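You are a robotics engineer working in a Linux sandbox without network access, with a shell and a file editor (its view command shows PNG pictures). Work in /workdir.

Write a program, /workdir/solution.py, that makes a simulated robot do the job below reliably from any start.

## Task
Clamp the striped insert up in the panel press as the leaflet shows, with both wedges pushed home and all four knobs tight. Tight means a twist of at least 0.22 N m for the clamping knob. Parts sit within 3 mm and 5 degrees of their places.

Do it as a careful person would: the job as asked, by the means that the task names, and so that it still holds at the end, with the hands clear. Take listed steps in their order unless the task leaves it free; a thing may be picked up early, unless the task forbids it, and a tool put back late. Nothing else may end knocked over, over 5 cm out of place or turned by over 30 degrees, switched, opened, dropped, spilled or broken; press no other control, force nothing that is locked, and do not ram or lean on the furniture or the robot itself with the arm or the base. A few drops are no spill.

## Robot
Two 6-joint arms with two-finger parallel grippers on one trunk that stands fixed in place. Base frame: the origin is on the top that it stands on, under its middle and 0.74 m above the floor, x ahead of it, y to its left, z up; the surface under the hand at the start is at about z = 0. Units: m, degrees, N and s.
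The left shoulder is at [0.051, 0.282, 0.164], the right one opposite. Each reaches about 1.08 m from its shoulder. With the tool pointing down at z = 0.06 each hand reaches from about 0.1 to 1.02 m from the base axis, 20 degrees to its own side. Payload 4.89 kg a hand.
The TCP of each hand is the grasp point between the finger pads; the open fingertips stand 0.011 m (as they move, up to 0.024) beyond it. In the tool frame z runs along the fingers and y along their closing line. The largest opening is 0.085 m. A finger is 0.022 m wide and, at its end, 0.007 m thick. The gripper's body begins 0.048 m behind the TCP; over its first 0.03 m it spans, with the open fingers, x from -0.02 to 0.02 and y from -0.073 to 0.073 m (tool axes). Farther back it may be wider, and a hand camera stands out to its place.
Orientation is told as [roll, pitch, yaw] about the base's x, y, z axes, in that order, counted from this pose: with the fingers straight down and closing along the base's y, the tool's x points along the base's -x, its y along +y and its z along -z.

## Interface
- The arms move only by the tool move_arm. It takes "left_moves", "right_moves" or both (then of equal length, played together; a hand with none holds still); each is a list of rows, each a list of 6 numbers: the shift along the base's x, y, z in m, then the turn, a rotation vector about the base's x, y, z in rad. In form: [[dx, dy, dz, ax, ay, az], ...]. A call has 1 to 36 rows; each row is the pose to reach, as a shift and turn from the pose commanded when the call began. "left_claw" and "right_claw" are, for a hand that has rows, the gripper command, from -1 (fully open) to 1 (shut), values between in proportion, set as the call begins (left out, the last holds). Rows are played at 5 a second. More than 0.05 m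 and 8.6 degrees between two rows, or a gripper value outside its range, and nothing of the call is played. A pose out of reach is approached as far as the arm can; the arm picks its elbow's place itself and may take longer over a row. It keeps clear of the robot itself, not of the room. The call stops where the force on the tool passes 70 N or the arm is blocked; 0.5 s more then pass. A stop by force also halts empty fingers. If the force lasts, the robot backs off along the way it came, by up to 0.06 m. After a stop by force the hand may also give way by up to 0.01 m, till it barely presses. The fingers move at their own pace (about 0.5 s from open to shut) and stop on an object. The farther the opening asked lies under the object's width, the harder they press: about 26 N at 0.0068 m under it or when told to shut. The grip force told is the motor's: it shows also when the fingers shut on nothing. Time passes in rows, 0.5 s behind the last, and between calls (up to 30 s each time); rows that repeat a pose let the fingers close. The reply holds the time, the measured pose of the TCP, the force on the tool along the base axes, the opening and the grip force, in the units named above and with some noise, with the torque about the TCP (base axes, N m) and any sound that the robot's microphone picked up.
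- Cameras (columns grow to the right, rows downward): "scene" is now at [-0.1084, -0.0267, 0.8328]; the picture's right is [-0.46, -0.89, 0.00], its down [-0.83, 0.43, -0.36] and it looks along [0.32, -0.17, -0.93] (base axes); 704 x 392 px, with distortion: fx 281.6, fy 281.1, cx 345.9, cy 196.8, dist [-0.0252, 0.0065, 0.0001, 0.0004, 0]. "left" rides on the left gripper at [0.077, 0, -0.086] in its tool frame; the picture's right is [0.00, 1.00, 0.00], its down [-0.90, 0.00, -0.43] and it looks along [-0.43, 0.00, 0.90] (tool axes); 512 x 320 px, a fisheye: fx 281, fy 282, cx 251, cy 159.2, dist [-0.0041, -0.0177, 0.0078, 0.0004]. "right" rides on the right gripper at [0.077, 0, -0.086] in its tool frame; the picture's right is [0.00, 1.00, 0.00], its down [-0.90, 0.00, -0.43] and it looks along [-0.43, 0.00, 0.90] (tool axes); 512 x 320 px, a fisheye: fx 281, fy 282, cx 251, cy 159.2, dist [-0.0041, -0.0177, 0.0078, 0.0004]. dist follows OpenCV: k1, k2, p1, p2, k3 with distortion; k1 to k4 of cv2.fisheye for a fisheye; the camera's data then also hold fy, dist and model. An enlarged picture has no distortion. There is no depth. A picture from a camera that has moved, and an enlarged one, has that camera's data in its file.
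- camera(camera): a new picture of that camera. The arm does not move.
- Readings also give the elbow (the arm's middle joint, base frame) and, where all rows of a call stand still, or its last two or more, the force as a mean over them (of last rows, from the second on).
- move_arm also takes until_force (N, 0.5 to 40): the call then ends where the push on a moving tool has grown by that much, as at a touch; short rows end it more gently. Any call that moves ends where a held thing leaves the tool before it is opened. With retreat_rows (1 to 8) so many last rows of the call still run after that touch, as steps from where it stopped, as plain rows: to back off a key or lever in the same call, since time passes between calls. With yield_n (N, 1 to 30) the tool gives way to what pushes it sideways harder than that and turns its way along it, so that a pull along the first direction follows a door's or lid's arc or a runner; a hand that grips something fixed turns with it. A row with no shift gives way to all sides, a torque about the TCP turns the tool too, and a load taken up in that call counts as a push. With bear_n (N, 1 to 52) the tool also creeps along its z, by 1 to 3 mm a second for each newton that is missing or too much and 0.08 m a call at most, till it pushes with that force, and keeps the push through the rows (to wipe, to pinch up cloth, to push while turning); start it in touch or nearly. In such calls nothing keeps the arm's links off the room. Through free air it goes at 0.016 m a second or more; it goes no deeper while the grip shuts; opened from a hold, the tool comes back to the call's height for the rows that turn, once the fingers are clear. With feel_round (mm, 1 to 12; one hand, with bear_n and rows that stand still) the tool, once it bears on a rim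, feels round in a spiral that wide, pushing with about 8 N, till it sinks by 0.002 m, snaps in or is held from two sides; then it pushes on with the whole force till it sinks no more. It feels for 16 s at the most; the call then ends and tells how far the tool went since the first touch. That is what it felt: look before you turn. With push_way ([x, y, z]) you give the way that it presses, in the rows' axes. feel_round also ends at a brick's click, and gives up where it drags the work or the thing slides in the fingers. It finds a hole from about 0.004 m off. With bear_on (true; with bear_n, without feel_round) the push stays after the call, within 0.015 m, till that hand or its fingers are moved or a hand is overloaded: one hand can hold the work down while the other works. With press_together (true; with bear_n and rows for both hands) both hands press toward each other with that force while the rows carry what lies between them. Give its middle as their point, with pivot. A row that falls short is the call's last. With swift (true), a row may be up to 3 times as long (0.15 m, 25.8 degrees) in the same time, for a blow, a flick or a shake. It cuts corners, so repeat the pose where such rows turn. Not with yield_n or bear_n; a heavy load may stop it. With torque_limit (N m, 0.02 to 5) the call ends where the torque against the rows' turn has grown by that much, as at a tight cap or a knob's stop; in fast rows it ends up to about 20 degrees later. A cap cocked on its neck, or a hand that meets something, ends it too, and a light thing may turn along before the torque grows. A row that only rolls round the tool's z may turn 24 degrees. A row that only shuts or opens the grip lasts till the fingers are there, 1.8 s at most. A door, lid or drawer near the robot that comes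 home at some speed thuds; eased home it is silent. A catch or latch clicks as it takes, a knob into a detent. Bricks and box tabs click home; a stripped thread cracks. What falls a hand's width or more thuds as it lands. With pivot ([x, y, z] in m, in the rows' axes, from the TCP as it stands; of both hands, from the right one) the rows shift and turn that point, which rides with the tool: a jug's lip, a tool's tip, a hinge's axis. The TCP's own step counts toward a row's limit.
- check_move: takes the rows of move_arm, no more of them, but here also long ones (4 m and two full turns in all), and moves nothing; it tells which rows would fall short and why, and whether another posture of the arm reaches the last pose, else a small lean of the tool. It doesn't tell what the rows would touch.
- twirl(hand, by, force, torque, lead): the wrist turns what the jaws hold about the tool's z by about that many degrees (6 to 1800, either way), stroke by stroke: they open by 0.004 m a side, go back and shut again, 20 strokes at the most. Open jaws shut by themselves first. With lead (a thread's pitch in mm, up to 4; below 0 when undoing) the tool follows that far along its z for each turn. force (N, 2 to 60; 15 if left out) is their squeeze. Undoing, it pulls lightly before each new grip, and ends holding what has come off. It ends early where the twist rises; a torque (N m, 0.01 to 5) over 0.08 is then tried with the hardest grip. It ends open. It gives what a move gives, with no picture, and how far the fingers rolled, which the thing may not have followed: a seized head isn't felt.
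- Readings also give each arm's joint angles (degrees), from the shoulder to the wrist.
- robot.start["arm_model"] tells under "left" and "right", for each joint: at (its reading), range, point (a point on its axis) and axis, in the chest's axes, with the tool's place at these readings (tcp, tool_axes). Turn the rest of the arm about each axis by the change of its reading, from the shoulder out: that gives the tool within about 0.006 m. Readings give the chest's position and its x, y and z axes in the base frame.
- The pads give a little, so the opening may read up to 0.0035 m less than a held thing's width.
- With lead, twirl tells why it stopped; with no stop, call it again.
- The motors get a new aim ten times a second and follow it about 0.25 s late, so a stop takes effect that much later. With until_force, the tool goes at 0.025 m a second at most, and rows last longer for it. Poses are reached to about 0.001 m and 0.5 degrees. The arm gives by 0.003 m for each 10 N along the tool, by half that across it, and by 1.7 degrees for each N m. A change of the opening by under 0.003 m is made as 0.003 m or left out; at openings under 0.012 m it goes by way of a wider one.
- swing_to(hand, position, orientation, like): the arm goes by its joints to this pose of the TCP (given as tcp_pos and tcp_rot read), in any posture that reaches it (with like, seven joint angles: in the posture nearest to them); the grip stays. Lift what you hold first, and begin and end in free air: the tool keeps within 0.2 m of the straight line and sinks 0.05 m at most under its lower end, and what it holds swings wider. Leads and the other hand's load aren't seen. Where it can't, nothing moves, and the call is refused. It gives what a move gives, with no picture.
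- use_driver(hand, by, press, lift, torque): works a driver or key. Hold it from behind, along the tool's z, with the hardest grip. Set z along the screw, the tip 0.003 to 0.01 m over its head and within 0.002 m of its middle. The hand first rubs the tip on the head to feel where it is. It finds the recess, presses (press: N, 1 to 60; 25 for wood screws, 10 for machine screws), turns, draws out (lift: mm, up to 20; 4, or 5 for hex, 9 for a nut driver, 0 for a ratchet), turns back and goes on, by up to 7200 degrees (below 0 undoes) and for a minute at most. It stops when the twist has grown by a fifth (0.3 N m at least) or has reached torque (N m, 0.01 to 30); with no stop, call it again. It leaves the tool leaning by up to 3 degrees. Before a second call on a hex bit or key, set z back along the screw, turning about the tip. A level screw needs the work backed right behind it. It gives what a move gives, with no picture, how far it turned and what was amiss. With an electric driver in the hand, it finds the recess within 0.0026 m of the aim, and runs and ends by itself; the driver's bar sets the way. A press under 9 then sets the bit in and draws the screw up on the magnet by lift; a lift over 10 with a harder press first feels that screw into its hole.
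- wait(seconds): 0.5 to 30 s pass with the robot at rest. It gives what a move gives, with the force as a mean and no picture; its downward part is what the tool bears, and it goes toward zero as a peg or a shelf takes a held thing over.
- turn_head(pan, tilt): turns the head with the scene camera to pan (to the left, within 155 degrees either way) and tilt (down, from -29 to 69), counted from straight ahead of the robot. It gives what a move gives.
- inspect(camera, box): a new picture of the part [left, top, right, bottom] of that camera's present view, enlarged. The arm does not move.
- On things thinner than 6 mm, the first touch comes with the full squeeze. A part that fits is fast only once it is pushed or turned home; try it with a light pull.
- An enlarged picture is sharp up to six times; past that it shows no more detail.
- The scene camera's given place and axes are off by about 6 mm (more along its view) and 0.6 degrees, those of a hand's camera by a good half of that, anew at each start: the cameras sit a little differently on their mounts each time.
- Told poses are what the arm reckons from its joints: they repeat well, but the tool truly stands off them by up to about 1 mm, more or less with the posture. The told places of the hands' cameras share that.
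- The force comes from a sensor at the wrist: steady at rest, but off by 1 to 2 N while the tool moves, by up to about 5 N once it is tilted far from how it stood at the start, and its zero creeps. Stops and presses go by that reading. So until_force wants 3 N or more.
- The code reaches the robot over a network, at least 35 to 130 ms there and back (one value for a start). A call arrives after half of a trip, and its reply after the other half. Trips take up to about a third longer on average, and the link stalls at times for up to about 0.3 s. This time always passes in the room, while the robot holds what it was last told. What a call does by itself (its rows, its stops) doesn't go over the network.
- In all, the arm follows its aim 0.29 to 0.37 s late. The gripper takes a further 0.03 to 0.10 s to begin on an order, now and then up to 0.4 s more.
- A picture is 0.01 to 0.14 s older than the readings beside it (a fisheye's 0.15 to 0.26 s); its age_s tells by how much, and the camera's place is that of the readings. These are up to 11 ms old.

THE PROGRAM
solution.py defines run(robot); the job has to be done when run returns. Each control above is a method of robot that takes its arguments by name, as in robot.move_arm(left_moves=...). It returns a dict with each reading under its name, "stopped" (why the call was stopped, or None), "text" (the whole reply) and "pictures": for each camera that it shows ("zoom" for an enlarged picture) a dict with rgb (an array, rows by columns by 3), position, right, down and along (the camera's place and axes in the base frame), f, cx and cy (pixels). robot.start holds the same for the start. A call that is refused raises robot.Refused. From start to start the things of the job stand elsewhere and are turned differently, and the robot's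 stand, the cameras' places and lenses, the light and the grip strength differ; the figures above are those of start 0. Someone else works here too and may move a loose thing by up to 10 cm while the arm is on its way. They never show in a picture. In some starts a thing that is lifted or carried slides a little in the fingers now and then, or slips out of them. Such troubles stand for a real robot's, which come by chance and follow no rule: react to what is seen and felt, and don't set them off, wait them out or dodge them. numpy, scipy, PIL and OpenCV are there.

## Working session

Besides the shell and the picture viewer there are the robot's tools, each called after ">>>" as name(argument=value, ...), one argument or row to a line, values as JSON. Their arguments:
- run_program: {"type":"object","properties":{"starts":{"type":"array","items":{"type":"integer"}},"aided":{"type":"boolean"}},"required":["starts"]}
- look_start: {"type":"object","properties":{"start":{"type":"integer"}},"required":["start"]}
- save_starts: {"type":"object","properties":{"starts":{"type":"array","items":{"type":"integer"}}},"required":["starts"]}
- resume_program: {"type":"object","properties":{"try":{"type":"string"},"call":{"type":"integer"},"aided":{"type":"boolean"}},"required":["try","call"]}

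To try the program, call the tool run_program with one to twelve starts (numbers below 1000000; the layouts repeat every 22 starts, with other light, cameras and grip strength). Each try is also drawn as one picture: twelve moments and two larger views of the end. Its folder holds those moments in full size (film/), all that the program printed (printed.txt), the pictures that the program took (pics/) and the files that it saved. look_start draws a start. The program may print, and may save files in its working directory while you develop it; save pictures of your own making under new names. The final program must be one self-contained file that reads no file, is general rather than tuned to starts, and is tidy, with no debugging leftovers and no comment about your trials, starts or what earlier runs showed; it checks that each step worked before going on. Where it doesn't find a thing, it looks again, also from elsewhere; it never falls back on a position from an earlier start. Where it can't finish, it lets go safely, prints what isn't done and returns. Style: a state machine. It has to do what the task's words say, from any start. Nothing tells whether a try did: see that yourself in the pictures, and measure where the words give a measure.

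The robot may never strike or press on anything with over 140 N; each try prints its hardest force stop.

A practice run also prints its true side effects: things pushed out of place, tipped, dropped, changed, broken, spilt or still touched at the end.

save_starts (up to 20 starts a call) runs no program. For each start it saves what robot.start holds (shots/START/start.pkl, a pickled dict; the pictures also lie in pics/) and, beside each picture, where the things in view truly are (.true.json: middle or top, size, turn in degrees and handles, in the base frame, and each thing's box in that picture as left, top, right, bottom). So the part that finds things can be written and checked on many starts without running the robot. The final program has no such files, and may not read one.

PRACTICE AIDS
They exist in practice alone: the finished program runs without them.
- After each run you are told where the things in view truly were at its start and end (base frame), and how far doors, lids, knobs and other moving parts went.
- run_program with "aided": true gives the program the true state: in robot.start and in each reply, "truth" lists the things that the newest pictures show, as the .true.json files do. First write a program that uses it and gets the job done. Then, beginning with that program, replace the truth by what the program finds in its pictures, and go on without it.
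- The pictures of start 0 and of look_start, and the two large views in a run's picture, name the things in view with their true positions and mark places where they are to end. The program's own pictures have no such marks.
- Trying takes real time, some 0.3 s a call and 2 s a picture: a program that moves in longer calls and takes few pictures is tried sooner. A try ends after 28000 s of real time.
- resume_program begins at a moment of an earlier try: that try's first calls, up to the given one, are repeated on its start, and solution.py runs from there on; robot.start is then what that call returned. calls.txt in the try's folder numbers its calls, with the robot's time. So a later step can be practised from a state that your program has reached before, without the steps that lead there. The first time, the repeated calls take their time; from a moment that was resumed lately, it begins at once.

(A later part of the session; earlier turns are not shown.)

```bash
cd /workdir && sed -n 1130,1640p solution.py
```

```text
@dataclass
class Grip:
    """A way to set the hand on something. load is the part in the hand's level frame.

    shift is a way to drag the part. A hand that stoops comes down where the drag ends, and goes in low from there.
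    """
    pose: np.ndarray
    opening: float
    cost: float = 0.0
    part: Part = None
    load: Part = None
    shift: np.ndarray = None
    stoops: bool = False


def holds(part):
    """Places of the hand in a part's level frame, each with a cost.

    They keep a long part's end under the camera, and the top of a tumbled knob facing it.
    """
    kind = part.kind
    if kind.round:
        up = to_local((0, 0, part.frame[2]), part.up)
        facing = math.degrees(math.atan2(up[1], up[0])) if any(part.tilt) else 0.0
        turns = np.arange(0, 360, 60 if kind is KNOB and not part.astray else 15)
        slopes = np.hypot(up[0], up[1]) * ring(1.0, len(turns))
        return [(compose((0, 0, facing + turn), (aside, 0, 0)), 200 * abs(aside) + 12 * abs(y) + 6 * part.tumbled * x)
                for turn, (x, y) in zip(turns, slopes)
                for aside in ((0.0, 0.0065, -0.0065) if any(part.tilt) else (0.0,))]
    if kind is WEDGE:
        return [((x, 0.0, flip), cost + flip / 120) for x, cost in ((0.023, 0.0), (0.008, 3.0)) for flip in (0, 180)]
    least = kind.length / 2 - (0.081 if kind is CAUL else 0.074)
    return [(compose((0, 0, flip), (-least - more, 0, 0)), 40 * more)
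            for flip in (0.0, 180.0) for more in (0.0, 0.008, 0.016, 0.024)]


def grip_depth(part):
    """How far under a part's waist the fingertips go."""
    if part.kind is WASHER:
        return 0.003 if part.z == RAIL_TOP or any(part.tilt) else 0.0015
    if part.tumbled and part.kind is not KNOB:
        return -0.002
    return {BAR: 0.001, CAUL: 0.004, KNOB: 0.006}.get(part.kind, 0.003)


def grips_on(part, room):
    """The grips for which there is room, best first."""
    kind, grips = part.kind, []
    room = room.near(part.frame, kind.length / 2 + 0.13)
    if space_round(part, room.between(TALL), 0.005) < 0.005:
        return grips
    if part.z != RAIL_TOP:
        room = room.between(part.body.foot + 0.001)
    lowest = 0.0 if kind is WASHER else part.body.foot + 0.002
    for place, cost in holds(part):
        along = 0.0 if kind.round else place[0]
        x, y, z = posed(part.state, np.array([along, 0.0, kind.waist]))
        frame, span = compose((x, y, part.frame[2]), np.subtract(place, (along, 0, 0))), part.span(along)
        pose = pose_at(frame, max(z - grip_depth(part), lowest) + tip_length(span))
        margin, opening = max((min(0.7 * play, room.clearance(pose, hand_boxes(span + 2 * play))), span + 2 * play)
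                              for play in (0.007, 0.0045, 0.003, 0.002))
        overhead = room.between(TALL).clearance(pose, hand_boxes(opening))
        if margin > 0.0013 and overhead > 0.004:
            load = Part(kind, relative(frame, part.frame), part.z - pose[2], tilt=part.tilt)
            grips.append(Grip(pose, opening, cost + 1000 * (0.005 - margin) + 50 * (0.02 - overhead), part, load))
    return sorted(grips, key=lambda grip: grip.cost)


def righting(load, width):
    """The ways, as yaws in the hand's frame, in which a lean of the hand turns a tumbled load towards its underside."""
    kind, (x, y, _) = load.kind, load.up
    if kind.round:
        return (0.0,) if load.tumbled and abs(y) < 0.3 and x < 0.3 else ()
    flat_width = Part(kind, np.zeros(3)).span(to_local(load.frame, (0.0, 0.0))[0])
    return (90.0, -90.0) if abs(width - kind.height) < abs(width - flat_width) - 0.001 else ()


def space_to_lean(arm, frame, room):
    """The clearance of a hand that leans along this frame's x with its fingers on the bench; 0 if the arm can't.

    The wrist has to stay out of the back of the neighbours' benches, where their leaflets stand.
    """
    wrist, leaning_back = to_world(frame, [(0.27 * math.sin(lean), 0.0) for lean in (LEAN, LEAN_BACK)])
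    heading, reach = arm.heading(wrist)
    forearm = compose((*wrist, heading), (0.0, arm.side * WRIST_OFFSET / 2, 0.0))
    within = abs(forearm[1]) < (0.54 if forearm[0] < 0.38 else 0.43) and arm.heading(leaning_back)[1] > 0.27
    if abs(wrap(frame[2] - heading)) > 90 or not 0.25 < reach < 0.82 or not within:
        return 0.0
    return min(room.clearance(pose_at(frame, 0.0), LEANING_HAND), room.clearance(pose_at(forearm, 0.0), LEANING_WRIST))


def fingertips_on(part):
    """Ways to bear on a part's top: with both fingertips, or with one of the open hand."""
    kind = part.kind
    opening = max(0.0, 0.4 * kind.length - 0.016)
    for turn, aside in itertools.product((90.0, -90.0), (0.0, 0.005, -0.005)):
        yield compose(part.frame, (0.0, aside, turn)), opening, 100 * abs(aside)
    for share, yaw, finger in itertools.product((0.0, 0.35, -0.35), range(0, 360, 15), (0.046, -0.046)):
        spot = to_world(part.frame, (share * kind.length, 0.0))
        yield compose((*spot, yaw), (0.0, finger, 0.0)), FULL_OPENING, 3.0 + 5 * abs(share)


def drags_for(part, room):
    """Ways to draw a hemmed-in part to where it can be taken, best first."""
    kind, drags = part.kind, []
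    room = room.near(part.frame, kind.length / 2 + 0.22)
    beside = room.between(part.z + 0.003, TALL)
    tightest = space_round(part, beside, 0.003)
    for way in ring(1.0, 8) @ turn_z(part.frame[2])[:2, :2].T:
        ends = []
        for length in np.arange(0.004, 0.09, 0.004):
            moved = Part(kind, part.frame + [*(way * length), 0], part.z, tilt=part.tilt)
            if space_round(moved, beside, 0.003) < tightest - 1e-4 or len(ends) > 4:
                break
            ends += [(grip.cost + 50 * length, length) for grip in grips_on(moved, room)[:1]]
        for frame, opening, cost in fingertips_on(part) if ends else ():
            pose, shift = pose_at(frame, part.z + kind.height + tip_length(opening)), np.r_[way * min(ends)[1], 0, 0]
            boxes = hand_boxes(opening)
            margin = min(room.clearance(pose + shift, boxes, 0.008),
                         *(room.passage(pose + shift * share, boxes, 0.008) for share in (0.0, 0.5)))
            if margin > 0.002:
                stoops = room.clearance(pose, boxes, 0.008) < margin
                cost += min(ends)[0] + 300 * (0.008 - margin) + 0.5 * stoops
                drags.append(Grip(pose + shift * stoops, opening, cost, part, shift=shift, stoops=stoops))
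    return sorted(drags, key=lambda drag: drag.cost)


def sweep(arm, pose, room):
    """The highest and the lowest yaw of the widest roll that the hand can make round a knob here."""
    room, boxes = room.between(TALL).near(pose, 0.2), hand_boxes(KNOB_OPENING)

    def free(yaw):
        turned = np.array([*pose[:3], yaw])
        return room.clearance(turned, boxes) > 0.002 and arm.clear_of_itself(turned, boxes)

    yaws = arm.heading(pose)[0] + np.arange(160, -161, -2.5)
    widest = max((list(run) for is_free, run in itertools.groupby(yaws, free) if is_free), key=len, default=[])
    if len(widest) < 4:
        raise Trouble("there is no room to turn the knob")
    return widest[0], widest[-1]


def courses(arm, start, goal):
    """Ways across: straight, round the arm's base, and with the turn or a bend in one half."""
    def through(*corners):
        path = [corners[0]]
        for a, b in zip(corners, corners[1:]):
            count = 1 + int(np.linalg.norm(b[:2] - a[:2]) / 0.015 + abs(b[3] - a[3]) / 8)
            path += list(np.linspace(a, b, count + 1)[1:])

    yield through(start, goal)
    yield through(start, *arm.arc(start, goal, 8))
    middle = (start + goal) / 2
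    for ahead, yaw in itertools.product((0.0, 0.12), (start[3], goal[3])):
        yield through(start, np.array([middle[0] + ahead, *middle[1:3], yaw]), goal)


def routes(arm, goal, boxes, room, lowest):
    """Clear paths to a pose that stay as low as what they cross allows, best first."""
    start, goal = arm.aim, arm.unwound(goal)
    low, tall = room.between(-1.0, TALL), room.between(TALL)
    margin = 0.9 * min(tall.clearance(pose, boxes) for pose in (start, goal))
    found = []
    for path in courses(arm, start, goal):
        path[:, 2] = lowest
        floors = np.array([max(low.floor(pose, boxes, 0.018), tall.floor(pose, boxes, margin)) for pose in path])
        floors[[0, -1]] = np.maximum(floors[[0, -1]], [start[2], goal[2]])
        moves = abs(np.diff(path, axis=0))
        along = np.r_[0.0, np.cumsum(np.hypot(moves[:, 0], moves[:, 1]) + 0.0015 * moves[:, 3])]
        path[:, 2] = (floors - (abs(along[:, None] - along) - 0.015).clip(0)).max(1)
        if floors.max() < 0.42 and all(arm.clear_of_itself(pose, boxes) for pose in path):
            found.append((floors.max() + 0.2 * along[-1], [*path, goal]))
    return [path for _, path in sorted(found, key=lambda way: way[0])]


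# ---------------------------------------------------------------- the bench and the arms

GAZES = ((0, 62), (0, 52), (-20, 58), (20, 58))


class Cell:
    """The two arms and what is known of the bench."""

    def __init__(self, robot):
        self.robot = robot
        self.arms = [Arm(robot, hand) for hand in HANDS]
        self.press = None
        self.gaze = GAZES[0]
        self.scene_press = None
        self.feet = [Prism(ring(0.085, 16, arm.base), 0.0, top) for top in (0.05, 0.25) for arm in self.arms]
        self.fixed = np.vstack([prism.roof() for prism in POST + self.feet])
        self.shades = []
        self.loose = []
        self.vacant = []
        self.seated = []
        self.load = None

    # -- what is where

    def on_press(self, pose):
        """A pose that is given in the press's frame, in the base frame."""
        return pose_at(compose(self.press, level(pose)), pose[2])

    def bodies(self, without=None, loose=None):
        """The press, what sits in it and the loose parts."""
        parts = [*(self.loose if loose is None else loose),
                 *(part.placed(self.press) for part in self.seated if part is not without)]
        return [prism.placed(self.press) for prism in PRESS_BODY] + [p.body for p in parts if p is not without]

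    def room(self, without=None):
        return Room(np.vstack([self.fixed, *(prism.roof() for prism in self.bodies(without))]))

    def boxes(self, opening=None):
        """The hand at its present opening and at this one, and its load, which may droop on the way."""
        boxes = hand_boxes(self.arm.width)
        if opening is not None:
            boxes = np.vstack([boxes[:5], hand_boxes(opening)])
        return boxes if self.load is None else np.vstack([boxes, part_box(self.load, 0.08 * self.load.kind.length)])

    # -- moving about

    def park(self, arm):
        if arm.parked:
            return
        arm.lean = np.zeros(3)
        heading, reach = arm.heading(arm.aim)
        up = pose_at(level(arm.aim), max(arm.aim[2], min(0.38, arm.ceiling(arm.aim))))
        high = np.array([*arm.point_at(heading, min(reach, 0.72)), 0.38, arm.aim[3]])
        ready = arm.raised(np.clip(arm.side * heading, -15, 160), 0.38)
        if not arm.follow([up, high, *arm.arc(high, ready), *arm.arc(ready, arm.raised(160, 0.45))]):
            raise Trouble(f"the {arm.hand} arm was stopped on its way aside")
        arm.parked = True

    def use(self, arm):
        """Make this the working arm, with the other one out of its way."""
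        for other in self.arms:
            if other is not arm:
                self.park(other)
        self.arm, was_parked, arm.parked = arm, arm.parked, False
        if was_parked and not arm.follow(arm.arc(arm.aim, arm.raised(-15, 0.38))):
            raise Trouble(f"the {arm.hand} arm was stopped on its way to the bench")
        if arm.press is not None:
            self.press = arm.press

    def route(self, goal, then=None, opening=None):
        """A path to the goal that the arm can follow, and on to a second pose; None if there is none."""
        arm = self.arm
        beyond = [] if then is None else [arm.unwound(then)]
        if any(abs(arm.roll(pose)) > ROLL_LIMIT for pose in (goal, *beyond)):
            return None
        lowest = CRUISE if self.load is None else 0.034 - self.load.body.foot
        for path in routes(arm, goal, self.boxes(opening), self.room(), lowest)[:3]:
            if not arm.shortfall(path + beyond):
                return path
        return None

    def travel(self, path, opening=None):
        """Follow a path, the slower the nearer it comes to things."""
        if path is None:
            raise Trouble("no clear way leads there")
        room, boxes = self.room(), self.boxes(opening)
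        gaps = np.array([room.clearance(pose, boxes, 0.075) for pose in (self.arm.aim, *path)])
        steps = np.clip(0.6 * np.minimum(gaps[1:], gaps[:-1]), 0.012, 0.045 if self.load is None else 0.02)
        if not self.arm.follow(path, step=steps, hold=2, opening=opening):
            raise Trouble(f"the arm was stopped on its way: {self.arm.reply['stopped']}")
        self.arm.settle()

    def effort(self, arm, pose):
        """What it costs to work at this pose with this arm."""
        reach = arm.heading(pose)[1]
        if not 0.16 < reach < 0.88 or abs(arm.roll(pose)) > ROLL_LIMIT:
            return np.inf
        return 30 * max(0.0, 0.25 - reach, reach - 0.7) + abs(arm.roll(pose)) / 200

    def reach(self, grips, above, extra=lambda arm, grip: 0.0):
        """Bring an empty hand this far over the cheapest grip that an arm can get to; that grip."""
        options = [(grip.cost + self.effort(arm, grip.pose) + extra(arm, grip)
                    + (abs(wrap(grip.pose[3] - arm.aim[3])) / 200 if arm is self.arm else 2.0), arm, grip)
                   for grip in grips for arm in self.arms]
        options = sorted((option for option in options if option[0] < np.inf), key=lambda option: option[0])
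        for arm in dict.fromkeys(option[1] for option in options):
            self.use(arm)
            for grip in [option[2] for option in options if option[1] is arm][:10]:
                path = self.route(grip.pose + [0, 0, above, 0], grip.pose, grip.opening)
                if not path and arm.width > grip.opening + 0.01:
                    self.grip(grip.opening)
                    path = self.route(grip.pose + [0, 0, above, 0], grip.pose, grip.opening)
                if path:
                    self.travel(path, grip.opening)
                    return grip
        return None

    def shift(self, pose, step=0.012, **options):
        if not self.arm.line(pose, step=step, **options):
            raise Trouble(f"the hand was stopped: {self.arm.reply['stopped']}")

    def height(self, z):
        """The present aim at another height."""
        return pose_at(level(self.arm.aim), z)

    def rise(self, by=0.03, to=CRUISE):
        pose = self.height(max(to, self.arm.aim[2] + by))
        if self.load is not None or not self.arm.line(pose, step=0.012, hold=1):
            self.shift(pose, hold=1)
        if self.arm.lean.any():
            self.arm.lean_to(np.zeros(3))
        self.arm.settle()

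    def lower(self, z, force=6.0, step=0.004):
        """Go down to this height or to a touch; how far above it the hand ends."""
        self.arm.line(self.height(z), step=step, until_force=force)
        return self.arm.position[2] - z

    def grip(self, opening):
        """Set the opening and wait for the fingers."""
        self.arm.send([self.arm.aim], opening)

    def holding(self, part):
        """Whether the fingers press on something as wide as this part."""
        return part.fits(self.arm.width) and self.arm.read("grasp_force") > 5

    # -- looking

    def overview(self):
        for arm in self.arms:
            self.park(arm)
        self.robot.turn_head(pan=self.gaze[0], tilt=self.gaze[1])
        boxes = [[u - 125, v - 69, u + 125, v + 69] for u in (235, 465) for v in (160, 285)]
        return [View(self.robot.inspect(camera="scene", box=b)["pictures"]["zoom"]) for b in boxes]

    def calibrate(self, arm):
        """Find the press with this hand's camera from several sides, and with it the camera's true mount."""
        self.use(arm)
        corners = to_world(self.press, np.insert(PLATE, 2, FENCE_TOP, axis=1))
        views = []
        for x, y, z, yaw in ((0.0, 0.06, 0.24, 0), (0.0, -0.09, 0.18, 0), (0.0, -0.02, 0.16, -90),
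                             (-0.03, 0.0, 0.16, -170), (0.03, 0.03, 0.14, 80)):
            path = self.route(self.on_press((x, arm.side * y, z, arm.side * yaw)), opening=FULL_OPENING)
            if path:
                self.travel(path, FULL_OPENING)
                views.append(arm.look(corners))
        fit = find_mount(views, self.press) if len(views) >= 3 else None
        if fit is None:
            raise Trouble("the hand's camera doesn't make out the press from enough sides")
        arm.mount, arm.press = fit.mount, fit.frame
        self.press = arm.press

    def map_fixtures(self, views, seen_press):
        """Note the leaflet and the wall."""
        leaflet, back = find_leaflet(views, seen_press), find_back_edge(views, seen_press)
        wall = compose(self.press, (back + 0.005, 0.0, 0.0))
        self.fixed = np.vstack([prism.roof() for prism in POST + self.feet + [p.placed(wall) for p in WALL]])
        self.shades = [Prism(box(0.0, 1.0, -1.0, 1.0), 0.0, 0.001).placed(wall), *POST[:2], *self.feet[:2]]
        if leaflet is not None:
            leaflet = compose(self.press, relative(seen_press, leaflet))
            self.fixed = np.vstack([self.fixed, np.insert(to_world(leaflet, LEAFLET_POINTS), 3, 0.0, axis=1)])
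            self.shades.append(LEAFLET_SHADE.placed(leaflet))

    def likelihood(self, part):
        """How likely a finding is one of the job's parts; the neighbours' things lie farther off."""
        return part.score - 0.2 * (abs(to_local(self.press, part.frame[:2])[1]) > 0.44)

    def note(self, found, wanted):
        """Keep the likeliest of these findings and of the older ones as the loose parts."""
        older = [part for part in self.loose if not any(overlap(part, new) and part.kind is new.kind for new in found)]
        self.loose = []
        for part in sorted(found + older, key=self.likelihood, reverse=True):
            if wanted.count(part.kind) > sum(other.kind is part.kind for other in self.loose):
                self.loose.append(part)

    def map_parts(self, views, seen, kinds, wanted):
        """Find loose parts in the overview, after laying its press on the one that the hands saw."""
        offset = compose(seen.frame, inverse(self.press))
        views = [view.within(offset, seen.state[2]) for view in views]
        found = find_parts(views, kinds, (-0.12, -0.62), (0.75, 0.62), self.bodies(loose=[]) + self.shades)
        self.note([part for part in found
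                   if not any(part.kind is gone.kind and overlap(part, gone) for gone in self.vacant)], wanted)

    def map_behind_press(self, wanted):
        """The press hides what lies close behind it from the head: look there with a hand."""
        strip = to_world(self.press, box(0.11, 0.21, -0.21, 0.21))
        if self.hover(strip.mean(0), 0.24):
            view = self.arm.look(np.insert(strip, 2, 0.0, axis=1))
            kinds = [kind for kind in KINDS if kind is not WASHER]
            found = find_parts([view], kinds, strip.min(0), strip.max(0), self.bodies(loose=[]) + self.shades)
            self.note([part for part in found if part.score > 0.7], wanted)

    def map_rail(self):
        """The washers lie on a rail: its ridge runs along the line that most of them are on."""
        spots = np.array([part.frame[:2] for part in self.loose if part.kind is WASHER])
        lines = [np.array([*a, math.degrees(math.atan2(*(b - a)[::-1]))])
                 for a, b in itertools.combinations(spots, 2)]
        if lines:
            line = min(lines, key=lambda f: np.minimum(abs(to_local(f, spots)[:, 1]), 0.01).sum())
            along = to_local(line, spots)[:, 0]
            ridge = Prism(box(along.min() - 0.04, along.max() + 0.04, -0.004, 0.004), 0.0, RAIL_TOP)
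            self.fixed = np.vstack([self.fixed, ridge.placed(line).roof()])

    def locate(self, part):
        """Look for the part under the hand, and note it and its neighbours where they are. None if it's gone."""
        reach = part.kind.length / 2 + 0.035
        view = self.arm.look(np.insert(ring(reach, 12, part.frame[:2]), 2, part.z + 0.01, axis=1))
        self.loose.remove(part)
        cover = [prism.placed(self.press) for prism in PRESS_BODY] + self.shades
        low, high = part.frame[:2] - reach - 0.02, part.frame[:2] + reach + 0.02
        found = [] if part.astray else find_parts([view], [part.kind], low, high, cover, part.z)
        found = [p for p in found if p.score > 0.65 and p.distance(part.frame) < 0.03]
        if not found:
            found = [p for p in [refine([view], part, cover, 0.002)] if p.score > (0.55 if part.astray else 0.75)]
        if not found:
            self.vacant.append(part)
            return None
        part = min(found, key=lambda p: p.distance(part.frame))
        for index, other in enumerate(self.loose):
            if space_round(part, Room(other.body.roof()), 0.035) < 0.035:
                seen = refine([view], other, [*cover, part.body], 0.004)
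                if seen.score > 0.6:
                    self.loose[index] = seen
        self.loose.append(part)
        return part

    def measure_load(self, slack):
        """Look where the part is in the hand; the view."""
        arm, load = self.arm, self.load
        frame, z = level(arm.pose), arm.position[2]
        near, reach = load.body.outline[:, 0].min(), load.kind.width / 2 + 0.015 + slack
        window = box(max(near - 0.02 - slack, -0.11), 0.02, -reach, reach)
        view = arm.look(to_world(frame, np.insert(window, 2, z + load.z + load.kind.height, axis=1)))
        held = fit_held(view.within(frame, z), load, slack) if self.holding(load) else None
        if held is None:
            raise Trouble(f"the {load.kind.name} doesn't show in the hand as it should")
        self.load = held
        if abs(held.tilt[0]) > (2.8 if held.kind.length >= BAR.length else 6.0):
            raise Trouble(f"the {load.kind.name} has tipped in the fingers")
        return view

    def press_in(self, view):
        """The press's frame as a view from the hand shows it."""
        cover = [part.placed(self.press).body for part in self.seated]
        if self.load is not None:
            cover.append(self.load.placed(level(self.arm.pose), self.arm.position[2]).body)
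        fit = fit_edges([view.within(self.press, 0.0, cover)], PRESS_EDGES, np.zeros(6),
                        [0.0006, 0.0006, 0, 0.1, 0, 0], search=False)
        return compose(self.press, fit.frame) if fit.holds(0.55, 12) else self.press

    def inspect_seat(self, part, slack=0.002):
        """The fit, in the press's frame, of a part that should sit there; None if it doesn't show."""
        kind = part.kind
        corners = posed(part.placed(self.press).state, kind.edges.points)
        view = self.arm.look(np.vstack([corners + [dx, dy, 0] for dx, dy in ring(0.02, 4)]))
        view = view.within(self.press_in(view))
        view.cover += PRESS_BODY[1:] + [other.body for other in self.seated if other.body.top > part.body.top + 0.001]
        spread = {WASHER: [0.0005, 0.0005, 0.004, 0, 0, 0], KNOB: [0.0005, 0.0005, 0.004, 20.0, 0, 0]}.get(
            kind, [slack, slack, 0.0005, 0.7, 1.0, 0])
        fit = fit_edges([view], kind.edges, part.state, spread)
        return fit if fit.holds(0.55, 20) else None

    def hover(self, point, z):
        """Bring an open hand over this spot, or near it; whether that could be done."""
        room, boxes = self.room(), hand_boxes(FULL_OPENING)
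        grips = [Grip(np.array([*(point[:2] + aside), z, yaw]), FULL_OPENING, 40 * np.linalg.norm(aside))
                 for aside in (np.zeros(2), *ring(0.04, 8), *ring(0.08, 8)) for yaw in range(0, 360, 45)]
        return self.reach([grip for grip in grips if room.clearance(grip.pose, boxes) > 0.012], 0.0) is not None

    def rested(self, part, views, cover):
        """The part set level on what is under it, if the views bear that out."""
        flat = Part(part.kind, np.array([*part.middle[:2], part.frame[2]]))
        under = Room(np.vstack([self.fixed, *(prism.roof() for prism in self.bodies(loose=[]))]))
        footprint = part_box(Part(part.kind, np.zeros(3))) * 0.7
        under = under.between(0.0, part.body.foot + 0.006)
        flat.z = round(under.floor(pose_at(flat.frame, 0.0), footprint, 0.001, 0.0), 4)
        if abs(part.middle[2] - flat.middle[2]) > 0.006:
            return part
        flat = refine(views, flat, cover, 0.002)
        return flat if flat.score > max(0.7, part.score - (0.15 if part.up[2] > 0.995 else 0.06)) else part

    def scan(self, kind, point, wanted):
        """Look down on this spot from three places, and note the parts of this kind there, however they lie."""
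        if not self.hover(point, 0.22):
            return
        arm, reach = self.arm, 0.12 + kind.length / 2
        window = np.insert(ring(reach, 12, point[:2]), 2, 0.02, axis=1)
        views, middle = [arm.look(window)], arm.aim
        for aside in to_world((0, 0, middle[3]), [(-0.04, 0.05), (-0.04, -0.05), (0.04, 0.05), (0.04, -0.05)]):
            path = self.route(middle + [*aside, 0, 0]) if len(views) < 3 else None
            if path:
                self.travel(path)
                views.append(arm.look(window))
        self.note(self.strays_in(views, kind, point), wanted)

    def possible(self, part):
        """Whether a part can lie like this: neither in the air nor within something."""
        points = posed(part.state, (WHOLE_KNOB if part.kind is KNOB else part.kind.edges).points)
        bodies = self.bodies(loose=[other for other in self.loose if other.kind is not part.kind])
        sunk = max(-points[:, 2].min(), *(prism.depth(points) for prism in bodies))
        fixed = Room(self.fixed).near(part.frame, 0.13).points[:, :3]
        borne = sunk > -0.005 or cdist(points, fixed).min(initial=1.0) < 0.007
        return borne and sunk < 0.0048 and not (part.kind is WASHER and part.tumbled)

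    def strays_in(self, views, kind, point):
        reach = 0.12 + kind.length / 2
        cover = self.bodies(loose=[part for part in self.loose if part.kind is not kind]) + self.shades
        seated = [part.placed(self.press) for part in self.seated if part.kind is kind]
        found = [part for part in find_strays(views, kind, point[:2] - reach, point[:2] + reach, cover, self.possible)
                 if not any(overlap(part, other) and part.z < other.z + 0.01 for other in seated)]
        return [self.rested(part, views, cover) for part in distinct(found)]


# ---------------------------------------------------------------- the job
```

```bash
cd /workdir && sed -n 1640,1960p solution.py
```

```text
# ---------------------------------------------------------------- the job

WEDGE_HOME = 0.0665
LEAD = 0.00125
RUN_DOWN = 1500.0
TIGHT = 0.4
PROOF = 0.3
PATIENCE = 10


@dataclass(eq=False)
class Step:
    """A part's place in the press, and where it is set down before it is pushed there."""
    home: Part
    landing: np.ndarray


def leaflet_steps():
    steps, edge = [], FENCE_X
    for kind in (MAPLE, WALNUT, PADAUK, WALNUT, MAPLE, BAR):
        home = np.array([edge - kind.width / 2, 0.0, 90.0])
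        steps.append(Step(Part(kind, home, PLATE_TOP), home - [0.0088 if kind is BAR else 0.018, 0, 0]))
        edge -= kind.width
    for side in (-1, 1):
        home = np.array([edge - 0.0076, side * WEDGE_HOME, side * 94.09])
        steps.append(Step(Part(WEDGE, home, PLATE_TOP), home + [-0.0022, side * 0.031, 0]))
    caul_z = PLATE_TOP + MAPLE.height
    seats = [Part(CAUL, np.array([0.0, y, 0.0]), caul_z) for y in (-STUD_Y, STUD_Y)]
    for kind, z in ((WASHER, caul_z + CAUL.height), (KNOB, caul_z + CAUL.height + WASHER.height)):
        seats += [Part(kind, np.array([*stud, 0.0]), z) for stud in STUDS]
    return steps + [Step(seat, seat.frame) for seat in seats]


class Job(Cell):
    """The state machine. Each state is a method that returns the next one."""

    def __init__(self, robot):
        super().__init__(robot)
        self.steps = leaflet_steps()
        self.slack_knobs = [step.home for step in self.steps if step.home.kind is KNOB]
        self.slack_knobs.sort(key=lambda knob: (knob.frame[1], -knob.frame[0]))
        self.surveyed = False
        self.part = None
        self.way = None
        self.placed = None
        self.lost_at = None
        self.blocked = []
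        self.cramped = None
        self.troubles = 0
        self.repeats = 0

    def run(self, state):
        while state is not None:
            try:
                state = state()
            except (Trouble, self.robot.Refused) as trouble:
                print(f"{state.__name__}: {trouble}")
                self.troubles += 1
                state = self.recover if self.troubles < PATIENCE else self.give_up

    @property
    def step(self):
        return self.steps[0]

    @property
    def kind(self):
        return self.step.home.kind

    @property
    def due(self):
        """The steps that may come next: like parts in like places are taken in any order."""
        return list(itertools.takewhile(lambda step: step.home.kind is self.kind, self.steps))

    @property
    def wanted(self):
        return [step.home.kind for step in self.steps]

    @property
    def at_hand(self):
        """The loose parts of the kind that is due."""
        return [part for part in self.loose if part.kind is self.kind]

    @property
    def in_sight(self):
        """Whether a part of the kind that is due has been seen beyond doubt."""
        return any(self.likelihood(part) > 0.6 for part in self.at_hand)

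    @property
    def missing(self):
        """Whether a part of the kind that is due is unaccounted for."""
        return len(self.at_hand) < self.wanted.count(self.kind)

    @property
    def height_to_pass(self):
        """How far over its seat the present part clears what it has to go into."""
        top = STUD_TOP if self.kind in (CAUL, WASHER, KNOB) else PLATE_TOP + MAPLE.height
        return top - self.step.home.z

    def choose(self, step):
        self.steps.insert(0, self.steps.pop(self.steps.index(step)))

    def landings(self, step, load, press):
        """The poses of the hand that bring this load to a step's landing."""
        period = 15.0 if load.kind.round else load.kind.period
        return [pose_at(compose(compose(press, step.landing + [0, 0, turn]), inverse(load.frame)), step.home.z - load.z)
                for turn in np.arange(0, 360, period)]

    # -- finding and taking a part

    def survey(self):
        """Find the press, calibrate the hands' cameras on it, and map the bench."""
        self.gaze = GAZES[self.troubles % len(GAZES)]
        views = self.overview()
        seen = find_press(views)
        if seen is None:
            raise Trouble("the press isn't in sight")
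        self.press, self.scene_press = seen.frame, seen
        levelled = [view.within(np.zeros(3), seen.state[2]) for view in views]
        self.map_fixtures(levelled, seen.frame)
        for arm in self.arms:
            self.calibrate(arm)
        self.map_fixtures(levelled, seen.frame)
        self.map_parts(views, seen, KINDS, self.wanted)
        self.map_rail()
        self.map_behind_press(self.wanted)
        self.surveyed, self.troubles = True, 0
        return self.approach

    def ways_to_take(self, parts):
        """Grips on these parts, and drags too where no grip is an easy one."""
        ways = [grip for part in parts for grip in grips_on(part, self.room(part))]
        if not ways or (min(way.cost for way in ways) > 2.5 and self.repeats < 2):
            ways += [drag for part in parts for drag in drags_for(part, self.room(part))]
        for way, pose in itertools.product(ways, self.blocked):
            way.cost += 3.0 * (np.linalg.norm(way.pose[:2] - pose[:2]) < 0.005 and abs(wrap(way.pose[3] - pose[3])) < 8)
        return ways

    def placing_effort(self, arm, way):
        if way.load is None or way.part.tumbled:
            return 1.5 + 10 * (way.part.tumbled and arm is self.cramped)
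        return min(5.0, *(self.effort(arm, pose) for step in self.due
                          for pose in self.landings(step, way.load, self.press)))

    def approach(self):
        """Bring a hand over the easiest part of the kind that is due, and look at it. One that is astray goes first."""
        if not self.steps:
            return self.tighten
        if not self.at_hand:
            return self.search
        parts = [part for part in self.at_hand if part.astray] or self.at_hand
        way = self.reach(self.ways_to_take(parts), 0.085, self.placing_effort)
        self.part = parts[0] if way is None else way.part
        self.lost_at = self.part.frame[:2]
        if way is None:
            self.vacant.append(self.part)
            raise Trouble(f"no hand can get at a {self.kind.name}")
        self.part = self.locate(self.part)
        if self.part is None:
            self.blocked.append(way.pose)
            raise Trouble(f"the {self.kind.name} isn't where it was seen")
        return self.close_in

    def close_in(self):
        """Set the hand just over the part; the hand that has seen it, if it can."""
        self.way = self.reach(self.ways_to_take([self.part]), 0.03,
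                              lambda arm, way: self.placing_effort(arm, way) + 20 * (arm is not self.arm))
        if self.way is None:
            raise Trouble(f"there is no room to take the {self.kind.name}")
        return self.pick if self.way.shift is None else self.draw_clear

    def pick(self):
        """Take the part and lift it. One that lay aslant or tumbled is laid down level first.

        The fingers feel for what a flat washer lies on and shut only a little on it, or they would ride up over it.
        """
        arm, part, grip = self.arm, self.part, self.way
        kind = part.kind
        short = self.lower(grip.pose[2])
        if short > max(0.0022, kind.height - kind.waist + grip_depth(part) - 0.005):
            self.blocked.append(grip.pose)
            raise Trouble(f"the fingers met something beside the {kind.name}")
        flat_washer = kind is WASHER and part.z != RAIL_TOP and not any(part.tilt)
        if flat_washer:
            self.lower(grip.pose[2] - 0.004, 4.0, 0.001)
            skimming = arm.position[2] + tip_length(kind.width) - tip_length(arm.width) + 0.0002
            arm.send([self.height(skimming if arm.reply["stopped"] else grip.pose[2])] * 2)
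        self.grip(kind.width - 0.004 if flat_washer else 0.0)
        if not self.holding(part):
            raise Trouble(f"the fingers didn't shut on the {kind.name}")
        self.load = Part(kind, grip.load.frame, part.z - arm.position[2], tilt=part.tilt)
        self.loose.remove(part)
        self.shift(self.height(arm.aim[2] + 0.02), step=0.007, hold=1)
        self.repeats = 0
        if any(part.tilt):
            self.troubles += 1
            return self.put_aside
        self.measure_load(0.008)
        return self.carry

    def draw_clear(self):
        """Draw a part that is hemmed in a little way along the bench, with fingertips on its top."""
        arm, part, drag = self.arm, self.part, self.way
        raised = part.body.top - part.z - part.kind.height
        over = arm.unwound(drag.pose + [0, 0, 0.008 + raised, 0])
        self.repeats += 1
        touches = (self.repeats <= 5
                   and arm.follow([over, over - drag.shift * drag.stoops], step=0.005, until_force=8.0)
                   and self.lower(drag.pose[2] - 0.002, step=0.003) < 0.0055 + raised)
        if touches:
            arm.line(arm.aim + drag.shift, step=0.002, bear_n=8.0)
            part.frame = part.frame + drag.shift[:3]
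        if drag.stoops:
            arm.follow([self.height(max(over[2], arm.aim[2])), over], step=0.012)
        if not touches:
            self.blocked.append(drag.pose)
            raise Trouble(f"the {part.kind.name} can't be drawn clear")
        self.rise()
        return self.approach

    # -- putting it in its place

    def carry(self):
        """Take the load over its landing; a knob so that the wrist has its whole roll ahead."""
        arm, room, options = self.arm, self.room(), []
        boxes = hand_boxes(arm.width + 0.006)
        for step in self.due:
            poses = self.landings(step, self.load, self.press)
            if self.kind is KNOB:
                poses = [np.array([*poses[0][:3], sweep(arm, poses[0], room)[0]])]
            options += [(self.effort(arm, pose) + abs(arm.unwound(pose)[3] - arm.aim[3]) / 200
                         + np.linalg.norm(pose[:2] - arm.aim[:2])
                         - 200 * room.clearance(pose + [0, 0, 0.012, 0], boxes), step, pose) for pose in poses]
        for _, step, pose in sorted(options, key=lambda option: option[0])[:10]:
            path = self.route(pose + [0, 0, self.height_to_pass + 0.012, 0], pose)
            if path:
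                self.choose(step)
                self.travel(path)
                return self.seat
        raise Trouble(f"this hand can't take the {self.kind.name} to its place")

    def line_up(self, slack, above):
        """Look, and bring the load this far over its landing; the hand's pose at the landing."""
        arm = self.arm
        press = self.press_in(self.measure_load(slack))
        poses = self.landings(self.step, self.load, press)
        pose = arm.unwound(min(poses, key=lambda p: abs(wrap(p[3] - arm.aim[3]))))
        if self.kind.round:
            over_stud = (*compose(press, self.step.landing)[:2], arm.aim[3])
            pose = pose_at(compose(over_stud, (*-self.load.frame[:2], 0)), pose[2])
        elif self.kind.length == BAR.length:
            pose = pose_at(compose(level(pose), (-0.0003, 0.0, 0.0)), pose[2])
        self.shift(pose + [0, 0, above, 0], hold=2)
        return pose

    def wiggle(self, pose, offsets):
        """Slide the load about on what it has met, bearing lightly, and go down again."""
        arm = self.arm
        z = arm.position[2] - 0.0015
        arm.follow([pose_at(compose(level(pose), (x, y, 0.0)), z) for x, y in offsets], step=0.001, until_force=20.0)
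        arm.line(pose_at(level(pose), z))
        self.lower(pose[2], step=0.003)

    def seat(self):
        """Lower the load into its place.

        A washer is let go just over the caul, which a push there would tip, and the bar
        just over the plate, since only the very fingertip fits in between it and the staves.
        """
        arm, kind = self.arm, self.kind
        above = self.height_to_pass + 0.004
        self.line_up(0.006, above + 0.002)
        pose = self.line_up(0.0015, above)
        pose[:2] += np.clip(arm.aim[:2] - arm.position[:2], -0.0006, 0.0006)
        highest = pose[2] + {BAR: 0.0065, CAUL: 0.005, WASHER: 0.007, KNOB: 0.0105}.get(kind, 0.0025)
        pose[2] += 0.004 if kind in (BAR, WASHER, KNOB) else -0.002
        arm.line(pose, step=0.003, until_force=6.0)
        for radius in (0.0015, 0.0025):
            if arm.position[2] > highest and self.holding(self.load):
                lengthwise = [(0, 0), (radius + 0.001, 0), (-radius - 0.001, 0)]
                self.wiggle(pose, lengthwise if kind.length == BAR.length else ring(radius, 8))
        if not self.holding(self.load):
            raise Trouble(f"the {kind.name} has left the fingers")
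        if arm.position[2] > highest:
            raise Trouble(f"the {kind.name} doesn't go down")
        return self.start_thread if kind is KNOB else self.let_go

    def note_placed(self):
        self.placed = Part(self.kind, self.step.landing.copy(), self.step.home.z)
        self.seated.append(self.placed)
        self.load, self.repeats = None, 0

    def let_go(self):
        self.grip(self.arm.width + (0.004 if self.kind is BAR else 0.0055))
        self.note_placed()
        self.rise()
        if self.kind.length == BAR.length:
            return self.push_up
        return self.drive_wedge if self.kind is WEDGE else self.check

    def set_fingers_down(self, x, y):
        """Set the shut fingers just over the plate at this spot of the press; their pose in its frame."""
        poses = [np.array([x, y, PLATE_TOP + 0.0035 + tip_length(0.0), yaw]) for yaw in (90.0, -90.0)]
        room, boxes = self.room().between(TALL), hand_boxes(0.0)
        grips = [Grip(pose, 0.0, -200 * room.clearance(pose, boxes)) for pose in map(self.on_press, poses)]
        grip = self.reach(grips, 0.02)
        if grip is None:
            raise Trouble(f"no hand can get behind the {self.kind.name}")
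        pose = poses[grip is grips[1]]
        self.arm.line(self.on_press(pose), step=0.004, until_force=6.0)
        if self.arm.position[2] > pose[2] + 0.002:
            raise Trouble(f"the fingers met something behind the {self.kind.name}")
        return pose

    def push_up(self):
        """Push the stave or bar against what is there before it."""
        part, home = self.placed, self.step.home
        pose = self.set_fingers_down(part.frame[0] - part.kind.width / 2 - 0.018, 0.0)
        pose[0] = home.frame[0] - part.kind.width / 2 - 0.0125
        self.arm.line(self.on_press(pose + [0.003, 0, 0, 0]), step=0.003, until_force=15.0)
        part.frame = home.frame.copy()
        self.shift(self.on_press(pose - [0.005, 0, 0, 0]))
```

```bash
cd /workdir && sed -n 1960,2253p solution.py
```

```text
        self.shift(self.on_press(pose - [0.005, 0, 0, 0]))
        self.rise()
        return self.check

    def drive_wedge(self):
        """Push the wedge along the bar to its place: by its thick end, or back by its thin one."""
        wedge, home = self.placed, self.step.home
        out = math.copysign(1.0, wedge.frame[1] - home.frame[1])
        reach = out * (WEDGE.length / 2 + 0.011)
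        lane = -0.082 if out * home.frame[1] > 0 else -0.088
        pose = self.set_fingers_down(lane, wedge.frame[1] + reach + out * 0.006)
        arm, pose[1] = self.arm, home.frame[1] + reach
        if arm.line(self.on_press(pose + [0, out * 0.002, 0, 0]), step=0.002, until_force=10.0):
            lag = np.clip(to_local(self.press, arm.position[:2])[1] - pose[1] - out * 0.002, -0.001, 0.001)
            arm.line(self.on_press(pose - [0, lag, 0, 0]), step=0.001, until_force=10.0)
        wedge.frame = np.array([home.frame[0], to_local(self.press, arm.position[:2])[1] - reach, home.frame[2]])
        self.shift(self.on_press(pose + [0, wedge.frame[1] - home.frame[1] + out * 0.005, 0, 0]))
        self.rise()
        return self.check

    def check(self):
        """Look whether the part sits in its place, and push it again if it doesn't."""
        part, home = self.placed, self.step.home
        spot = part.placed(self.press).frame
        seen = self.inspect_seat(part)
        if seen is None and self.hover(spot, 0.16):
            seen = self.inspect_seat(part, 0.006)
        if seen is not None:
            part.frame = seen.frame
            off = seen.frame - home.frame
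            self.repeats += 1
            if part.kind is WEDGE and not -0.0012 < off[1] * np.sign(home.frame[1]) < 0.0015 and self.repeats < 4:
                return self.drive_wedge
            if part.kind.length == BAR.length and off[0] < -0.0018 and self.repeats < 3:
                return self.push_up
        elif part.kind is not KNOB:
            self.seated.remove(part)
            self.placed, self.lost_at = None, spot[:2]
            raise Trouble(f"the {part.kind.name} doesn't show in its place")
        return self.tick_off

    def tick_off(self):
        self.steps.pop(0)
        self.placed, self.lost_at, self.blocked, self.troubles, self.repeats = None, None, [], 0, 0
        return self.approach

    # -- the knobs

    def start_thread(self):
        """Turn the knob a little on its stud; a light pull tells whether it has caught the thread."""
        arm = self.arm
        lowest = sweep(arm, arm.aim, self.room())[1]
        arm.send([self.height(arm.position[2] - 0.001)] * 2)
        arm.screw(np.clip(arm.aim[3] - lowest, 5.0, 60.0), 8.0, LEAD, torque_limit=0.2)
        pose = self.height(arm.position[2])
        arm.send([pose + [0, 0, 0.002, 0]] * 3)
        if arm.position[2] - pose[2] < 0.001:
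            arm.send([pose])
            self.note_placed()
            return self.run_down
        self.repeats += 1
        if self.repeats % 3 == 0:
            raise Trouble("the knob doesn't catch the thread")
        self.rise(0.012, 0.0)
        return self.carry

    def wind(self, most, rate, torque):
        """Screw the knob in the fingers down in strokes, to this torque; how far it turned."""
        arm, turned = self.arm, 0.0
        highest, lowest = sweep(arm, arm.aim, self.room())
        while turned < most - 1:
            if arm.aim[3] - lowest < 5:
                self.grip(KNOB_OPENING)
                if not arm.screw(arm.aim[3] - highest, 23.0):
                    raise Trouble(f"the hand was stopped: {arm.reply['stopped']}")
                self.grip(0.0)
            if not self.holding(self.slack_knobs[0]):
                raise Trouble("the fingers didn't shut on the knob")
            before = arm.aim[3]
            went_on = arm.screw(min(before - lowest, most - turned, 36 * rate), rate, LEAD, torque_limit=torque)
            turned += before - arm.aim[3]
            if not went_on:
                if "torque" not in (arm.reply["stopped"] or ""):
                    raise Trouble(f"the hand was stopped: {arm.reply['stopped']}")
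                break
        return turned

    def holds_twist(self, rest):
        """Turn the knob on by small steps: whether it stands the proof twist, counted from the reading at rest."""
        for _ in range(8):
            self.arm.screw(1.5, 1.5)
            if self.arm.read("wrist_torque")[2] - rest > PROOF:
                return True
        return False

    def leave_knob(self):
        self.grip(KNOB_OPENING)
        self.rise(0.0, 0.125)

    def run_down(self):
        """Run the knob down to just over its washer: tightened alone, it would tip the caul."""
        self.wind(RUN_DOWN - 60, 23.0, 0.2)
        self.leave_knob()
        return self.check

    def tighten(self):
        """Tighten the knobs in turn. One is done when, at a later visit, it hardly gives and stands the proof."""
        if not self.slack_knobs:
            return self.finish
        knob, room = self.slack_knobs[0], self.room()
        for arm in sorted(self.arms, key=lambda arm: arm is not self.arm):
            pose = pose_at(compose(arm.press, knob.frame), knob.body.top - 0.011 + tip_length(KNOB.width))
            pose[3] = sweep(arm, pose, room)[0]
            if self.reach([Grip(pose, KNOB_OPENING)], 0.03, lambda other, _: 0.0 if other is arm else np.inf):
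                break
        else:
            raise Trouble("no hand can get at a knob")
        if self.lower(pose[2]) > 0.003:
            raise Trouble("the fingers met something beside the knob")
        rest = arm.read("wrist_torque")[2]
        self.grip(0.0)
        turned = self.wind(2400.0, 9.0, TIGHT)
        tight = turned < 30 and self.holds_twist(rest)
        self.leave_knob()
        self.slack_knobs = self.slack_knobs[1:] + [knob] * (not tight)
        self.repeats += 1
        if turned > 2390 or (self.repeats > 20 and not tight):
            raise Trouble("a knob turns without getting tight")
        return self.tighten

    def finish(self):
        for arm in self.arms:
            self.park(arm)
        return self.report

    def report(self):
        missing = [f"{self.wanted.count(kind)} x {kind.name}" for kind in KINDS if kind in self.wanted]
        undone = [f"not in place: {', '.join(missing)}"] if missing else []
        undone += [f"knobs not tight: {len(self.slack_knobs)}"] if self.slack_knobs else []
        print("Not done: " + "; ".join(undone) if undone else "Done: the insert is clamped up in the press.")
        return None

    # -- when something goes wrong

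    def recover(self):
        """Get the hand up and find out what it holds."""
        arm = self.arm
        arm.wait()
        arm.resync()
        if self.load is not None and self.holding(self.load):
            if not self.load.tumbled:
                self.load.tilt = (20.0, 0.0)
            self.rise(0.02, 0.0 if not arm.lean.any() else CRUISE)
            return self.put_aside
        if self.load is not None:
            self.load, self.lost_at = None, arm.aim[:2].copy()
        if self.part in self.loose:
            self.loose.remove(self.part)
        if arm.read("grasp_force") > 5 and arm.width > 0.002:
            self.grip(min(arm.width + 0.007, FULL_OPENING))
        self.rise(0.0)
        if not self.surveyed:
            return self.survey
        if not self.steps:
            return self.tighten
        return self.search if self.placed is None else self.check

    def set_down(self):
        """Lower the load till it rests on something, let go of it and draw the fingers back."""
        arm, load = self.arm, self.load
        self.lower(0.015, step=0.003)
        self.grip(arm.width + 0.012)
        self.load, self.lost_at = None, arm.position[:2] + 0.02 * arm.axes[:2, 2]
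        if not load.tumbled and not arm.lean.any():
            self.loose.append(Part(load.kind, compose(level(arm.pose), load.frame), 0.0, 1.0))
        self.shift(arm.aim - [*(0.035 * arm.axes[:, 2]), 0.0], step=0.006)
        self.rise()

    def free_spots(self, sides):
        """Poses on the bench with room for the load and for a lean to one of these sides, each with its side."""
        arm, room, spots = self.arm, self.room(), []
        boxes = np.vstack([hand_boxes(arm.width + 0.014), part_box(self.load)])
        for spot in itertools.product(np.arange(-0.26, 0.25, 0.03), np.arange(-0.39, 0.4, 0.03)):
            point = to_world(self.press, spot)
            near = room.near(point, 0.4 if sides else 0.25)
            for turn, side in itertools.product(range(0, 360, 30 if sides else 90), sides or (None,)):
                pose = np.array([*point, tip_length(arm.width) + 0.002, arm.aim[3] + turn])
                cost = (self.effort(arm, pose) + min(3.0, max(self.effort(other, pose) for other in self.arms))
                        + 2 * np.linalg.norm(point - arm.aim[:2]) + abs(wrap(turn)) / 200)
                space = 0.03 * (cost < np.inf and abs(point[1]) < 0.46 and max(point[0], arm.side * point[1]) > 0.12)
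                if sides and space:
                    space = 1.5 * space_to_lean(arm, level(pose) + [0, 0, side], near) * (abs(arm.roll(pose)) < 130)
                if space > 0.006 and near.clearance(pose, boxes) > 0.006:
                    spots.append((cost - 150 * near.clearance(pose, boxes, space), pose, side))
        return [spot[1:] for spot in sorted(spots, key=lambda spot: spot[0])]

    def put_aside(self):
        """Set the load down on a free spot of the bench, to take it anew; a tumbled one with the hand leaning."""
        tried = list(self.blocked)
        choices = dict.fromkeys((righting(self.load, self.arm.width), ()))
        for pose, side in itertools.chain.from_iterable(map(self.free_spots, choices)):
            if len(tried) > 30 or any(np.linalg.norm(pose[:2] - other[:2]) < 0.05 for other in tried):
                continue
            tried.append(pose)
            path = self.route(pose + [0, 0, 0.045 if side is None else 0.06, 0], pose)
            if path:
                self.travel(path)
                if side is not None:
                    self.blocked.append(pose)
                    self.lean_over(turn_z(pose[3] + side)[:, 1])
                    self.blocked.pop()
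                elif len(choices) > 1:
                    self.cramped = self.arm
                self.set_down()
                if self.troubles >= PATIENCE:
                    return self.finish
                return self.search if self.missing else self.approach
        raise Trouble(f"there is no room to set the {self.load.kind.name} down")

    def lean_over(self, axis):
        """Turn the load about this axis. A knob that has far to go is first taken anew with the hand leaning back."""
        arm, above = self.arm, self.arm.aim
        if self.load.kind is KNOB and self.load.up[2] < 0.34:
            self.lower(0.015, step=0.003)
            self.grip(KNOB_OPENING)
            head = self.load.placed(level(arm.pose), arm.position[2]).middle.clip([-1.0, -1.0, 0.012])
            pose = np.r_[head + Rotation.from_rotvec(LEAN_BACK * axis).apply([0.0, 0.0, 0.017]), above[3]]
            self.shift(pose + [0, 0, 0.01, 0])
            arm.lean_to(LEAN_BACK * axis)
            self.lower(pose[2], step=0.003)
            self.grip(0.0)
            self.shift(above)
        arm.lean_to(LEAN * axis)

    def lies_ready(self, step, part):
        """Whether a loose part lies in this step's place, or needs no more than the usual push to get there."""
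        home = step.home
        x, y, yaw = relative(self.press, part.frame) - home.frame
        if part.kind is WEDGE:
            near = abs(x) < 0.006 and -0.008 < y * np.sign(home.frame[1]) < 0.05
        elif part.kind.length == BAR.length:
            near = -0.04 < x < 0.002 and abs(y) < 0.002
        else:
            near = math.hypot(x, y) < 0.002
        return near and abs(wrap(yaw, part.kind.period)) < 8 and abs(part.z - home.z) < 0.003 and part.up[2] > 0.995

    def search(self):
        """Find a missing part again: near where it was, on the press, in a new overview, then all over the bench."""
        kind = self.kind
        if self.lost_at is not None:
            self.scan(kind, self.lost_at, self.wanted)
            for spot in (self.lost_at, self.press[:2]):
                if self.missing:
                    self.scan(kind, spot, self.wanted)
        for step, part in itertools.product(self.due, self.at_hand):
            if kind is not KNOB and self.lies_ready(step, part):
                self.choose(step)
                self.loose.remove(part)
                self.note_placed()
                self.placed.frame = relative(self.press, part.frame)
                return self.check
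        if not self.in_sight:
            views = self.overview()
            seen = fit_edges(views, PRESS_EDGES, self.scene_press.state, [0.001, 0.001, 0.001, 0.2, 0, 0],
                             self.bodies()[len(PRESS_BODY):])
            self.map_parts(views, seen, [kind], self.wanted)
        for spot in itertools.product((0.0, -0.22, 0.22), (0.0, -0.2, 0.2, -0.4, 0.4)):
            if not self.in_sight:
                self.scan(kind, to_world(self.press, spot), self.wanted)
        if not self.at_hand:
            self.troubles += 3
            self.vacant = []
            raise Trouble(f"no {kind.name} is in sight")
        return self.approach

    def give_up(self):
        """Put down what is held and clear the hands, as far as that can be done."""
        excess = self.troubles - PATIENCE
        if excess > 4:
            return self.report
        self.arm.wait()
        if self.load is None or not self.holding(self.load):
            self.load = None
            self.grip(min(self.arm.width + 0.007, FULL_OPENING))
        elif excess < 2:
            return self.put_aside
        else:
            self.set_down()
        return self.finish


def run(robot):
    job = Job(robot)
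    job.run(job.survey)
```

```bash
cd /workdir && cat /tmp/smoke/s.py | head -40; cd /tmp/smoke && timeout 500 python3 s.py 2>&1 | tail -8; grep -n "open(\|pickle\|import os\|debug\|truth" /workdir/solution.py
```

```text
import runpy,pickle,sys
G=runpy.run_path('/workdir/solution.py')
import numpy as np,cv2
View,Prism=G['View'],G['Prism']
def gl(f):
    L=pickle.load(open(f,'rb')); v=View.__new__(View); v.__dict__.update(L['view'])
    v.rgb=v.rgb.astype(np.float32); v.logs=np.log(cv2.GaussianBlur(v.rgb,(0,0),0.7)+20); v.cover=[Prism(*c) for c in v.cover]
    return v,L['press']
V=[gl(f'/workdir/runs/031_start26/look_{c}.pkl') for c in (40,43,46,49,53)]
print(G['find_mount']([v for v,_ in V],V[0][1]))
Fit(state=array([ 0.20376808, -0.07013578,  0.        ,  0.06809443,  0.        ,
        0.        ]), mount=array([-0.0059887 , -0.00574641, -0.0079216 ,  0.02816766,  0.08377893,
        0.02924057]), support=np.float64(0.9735632183908046), ends=np.float64(0.9380022962112514), count=3480)
```

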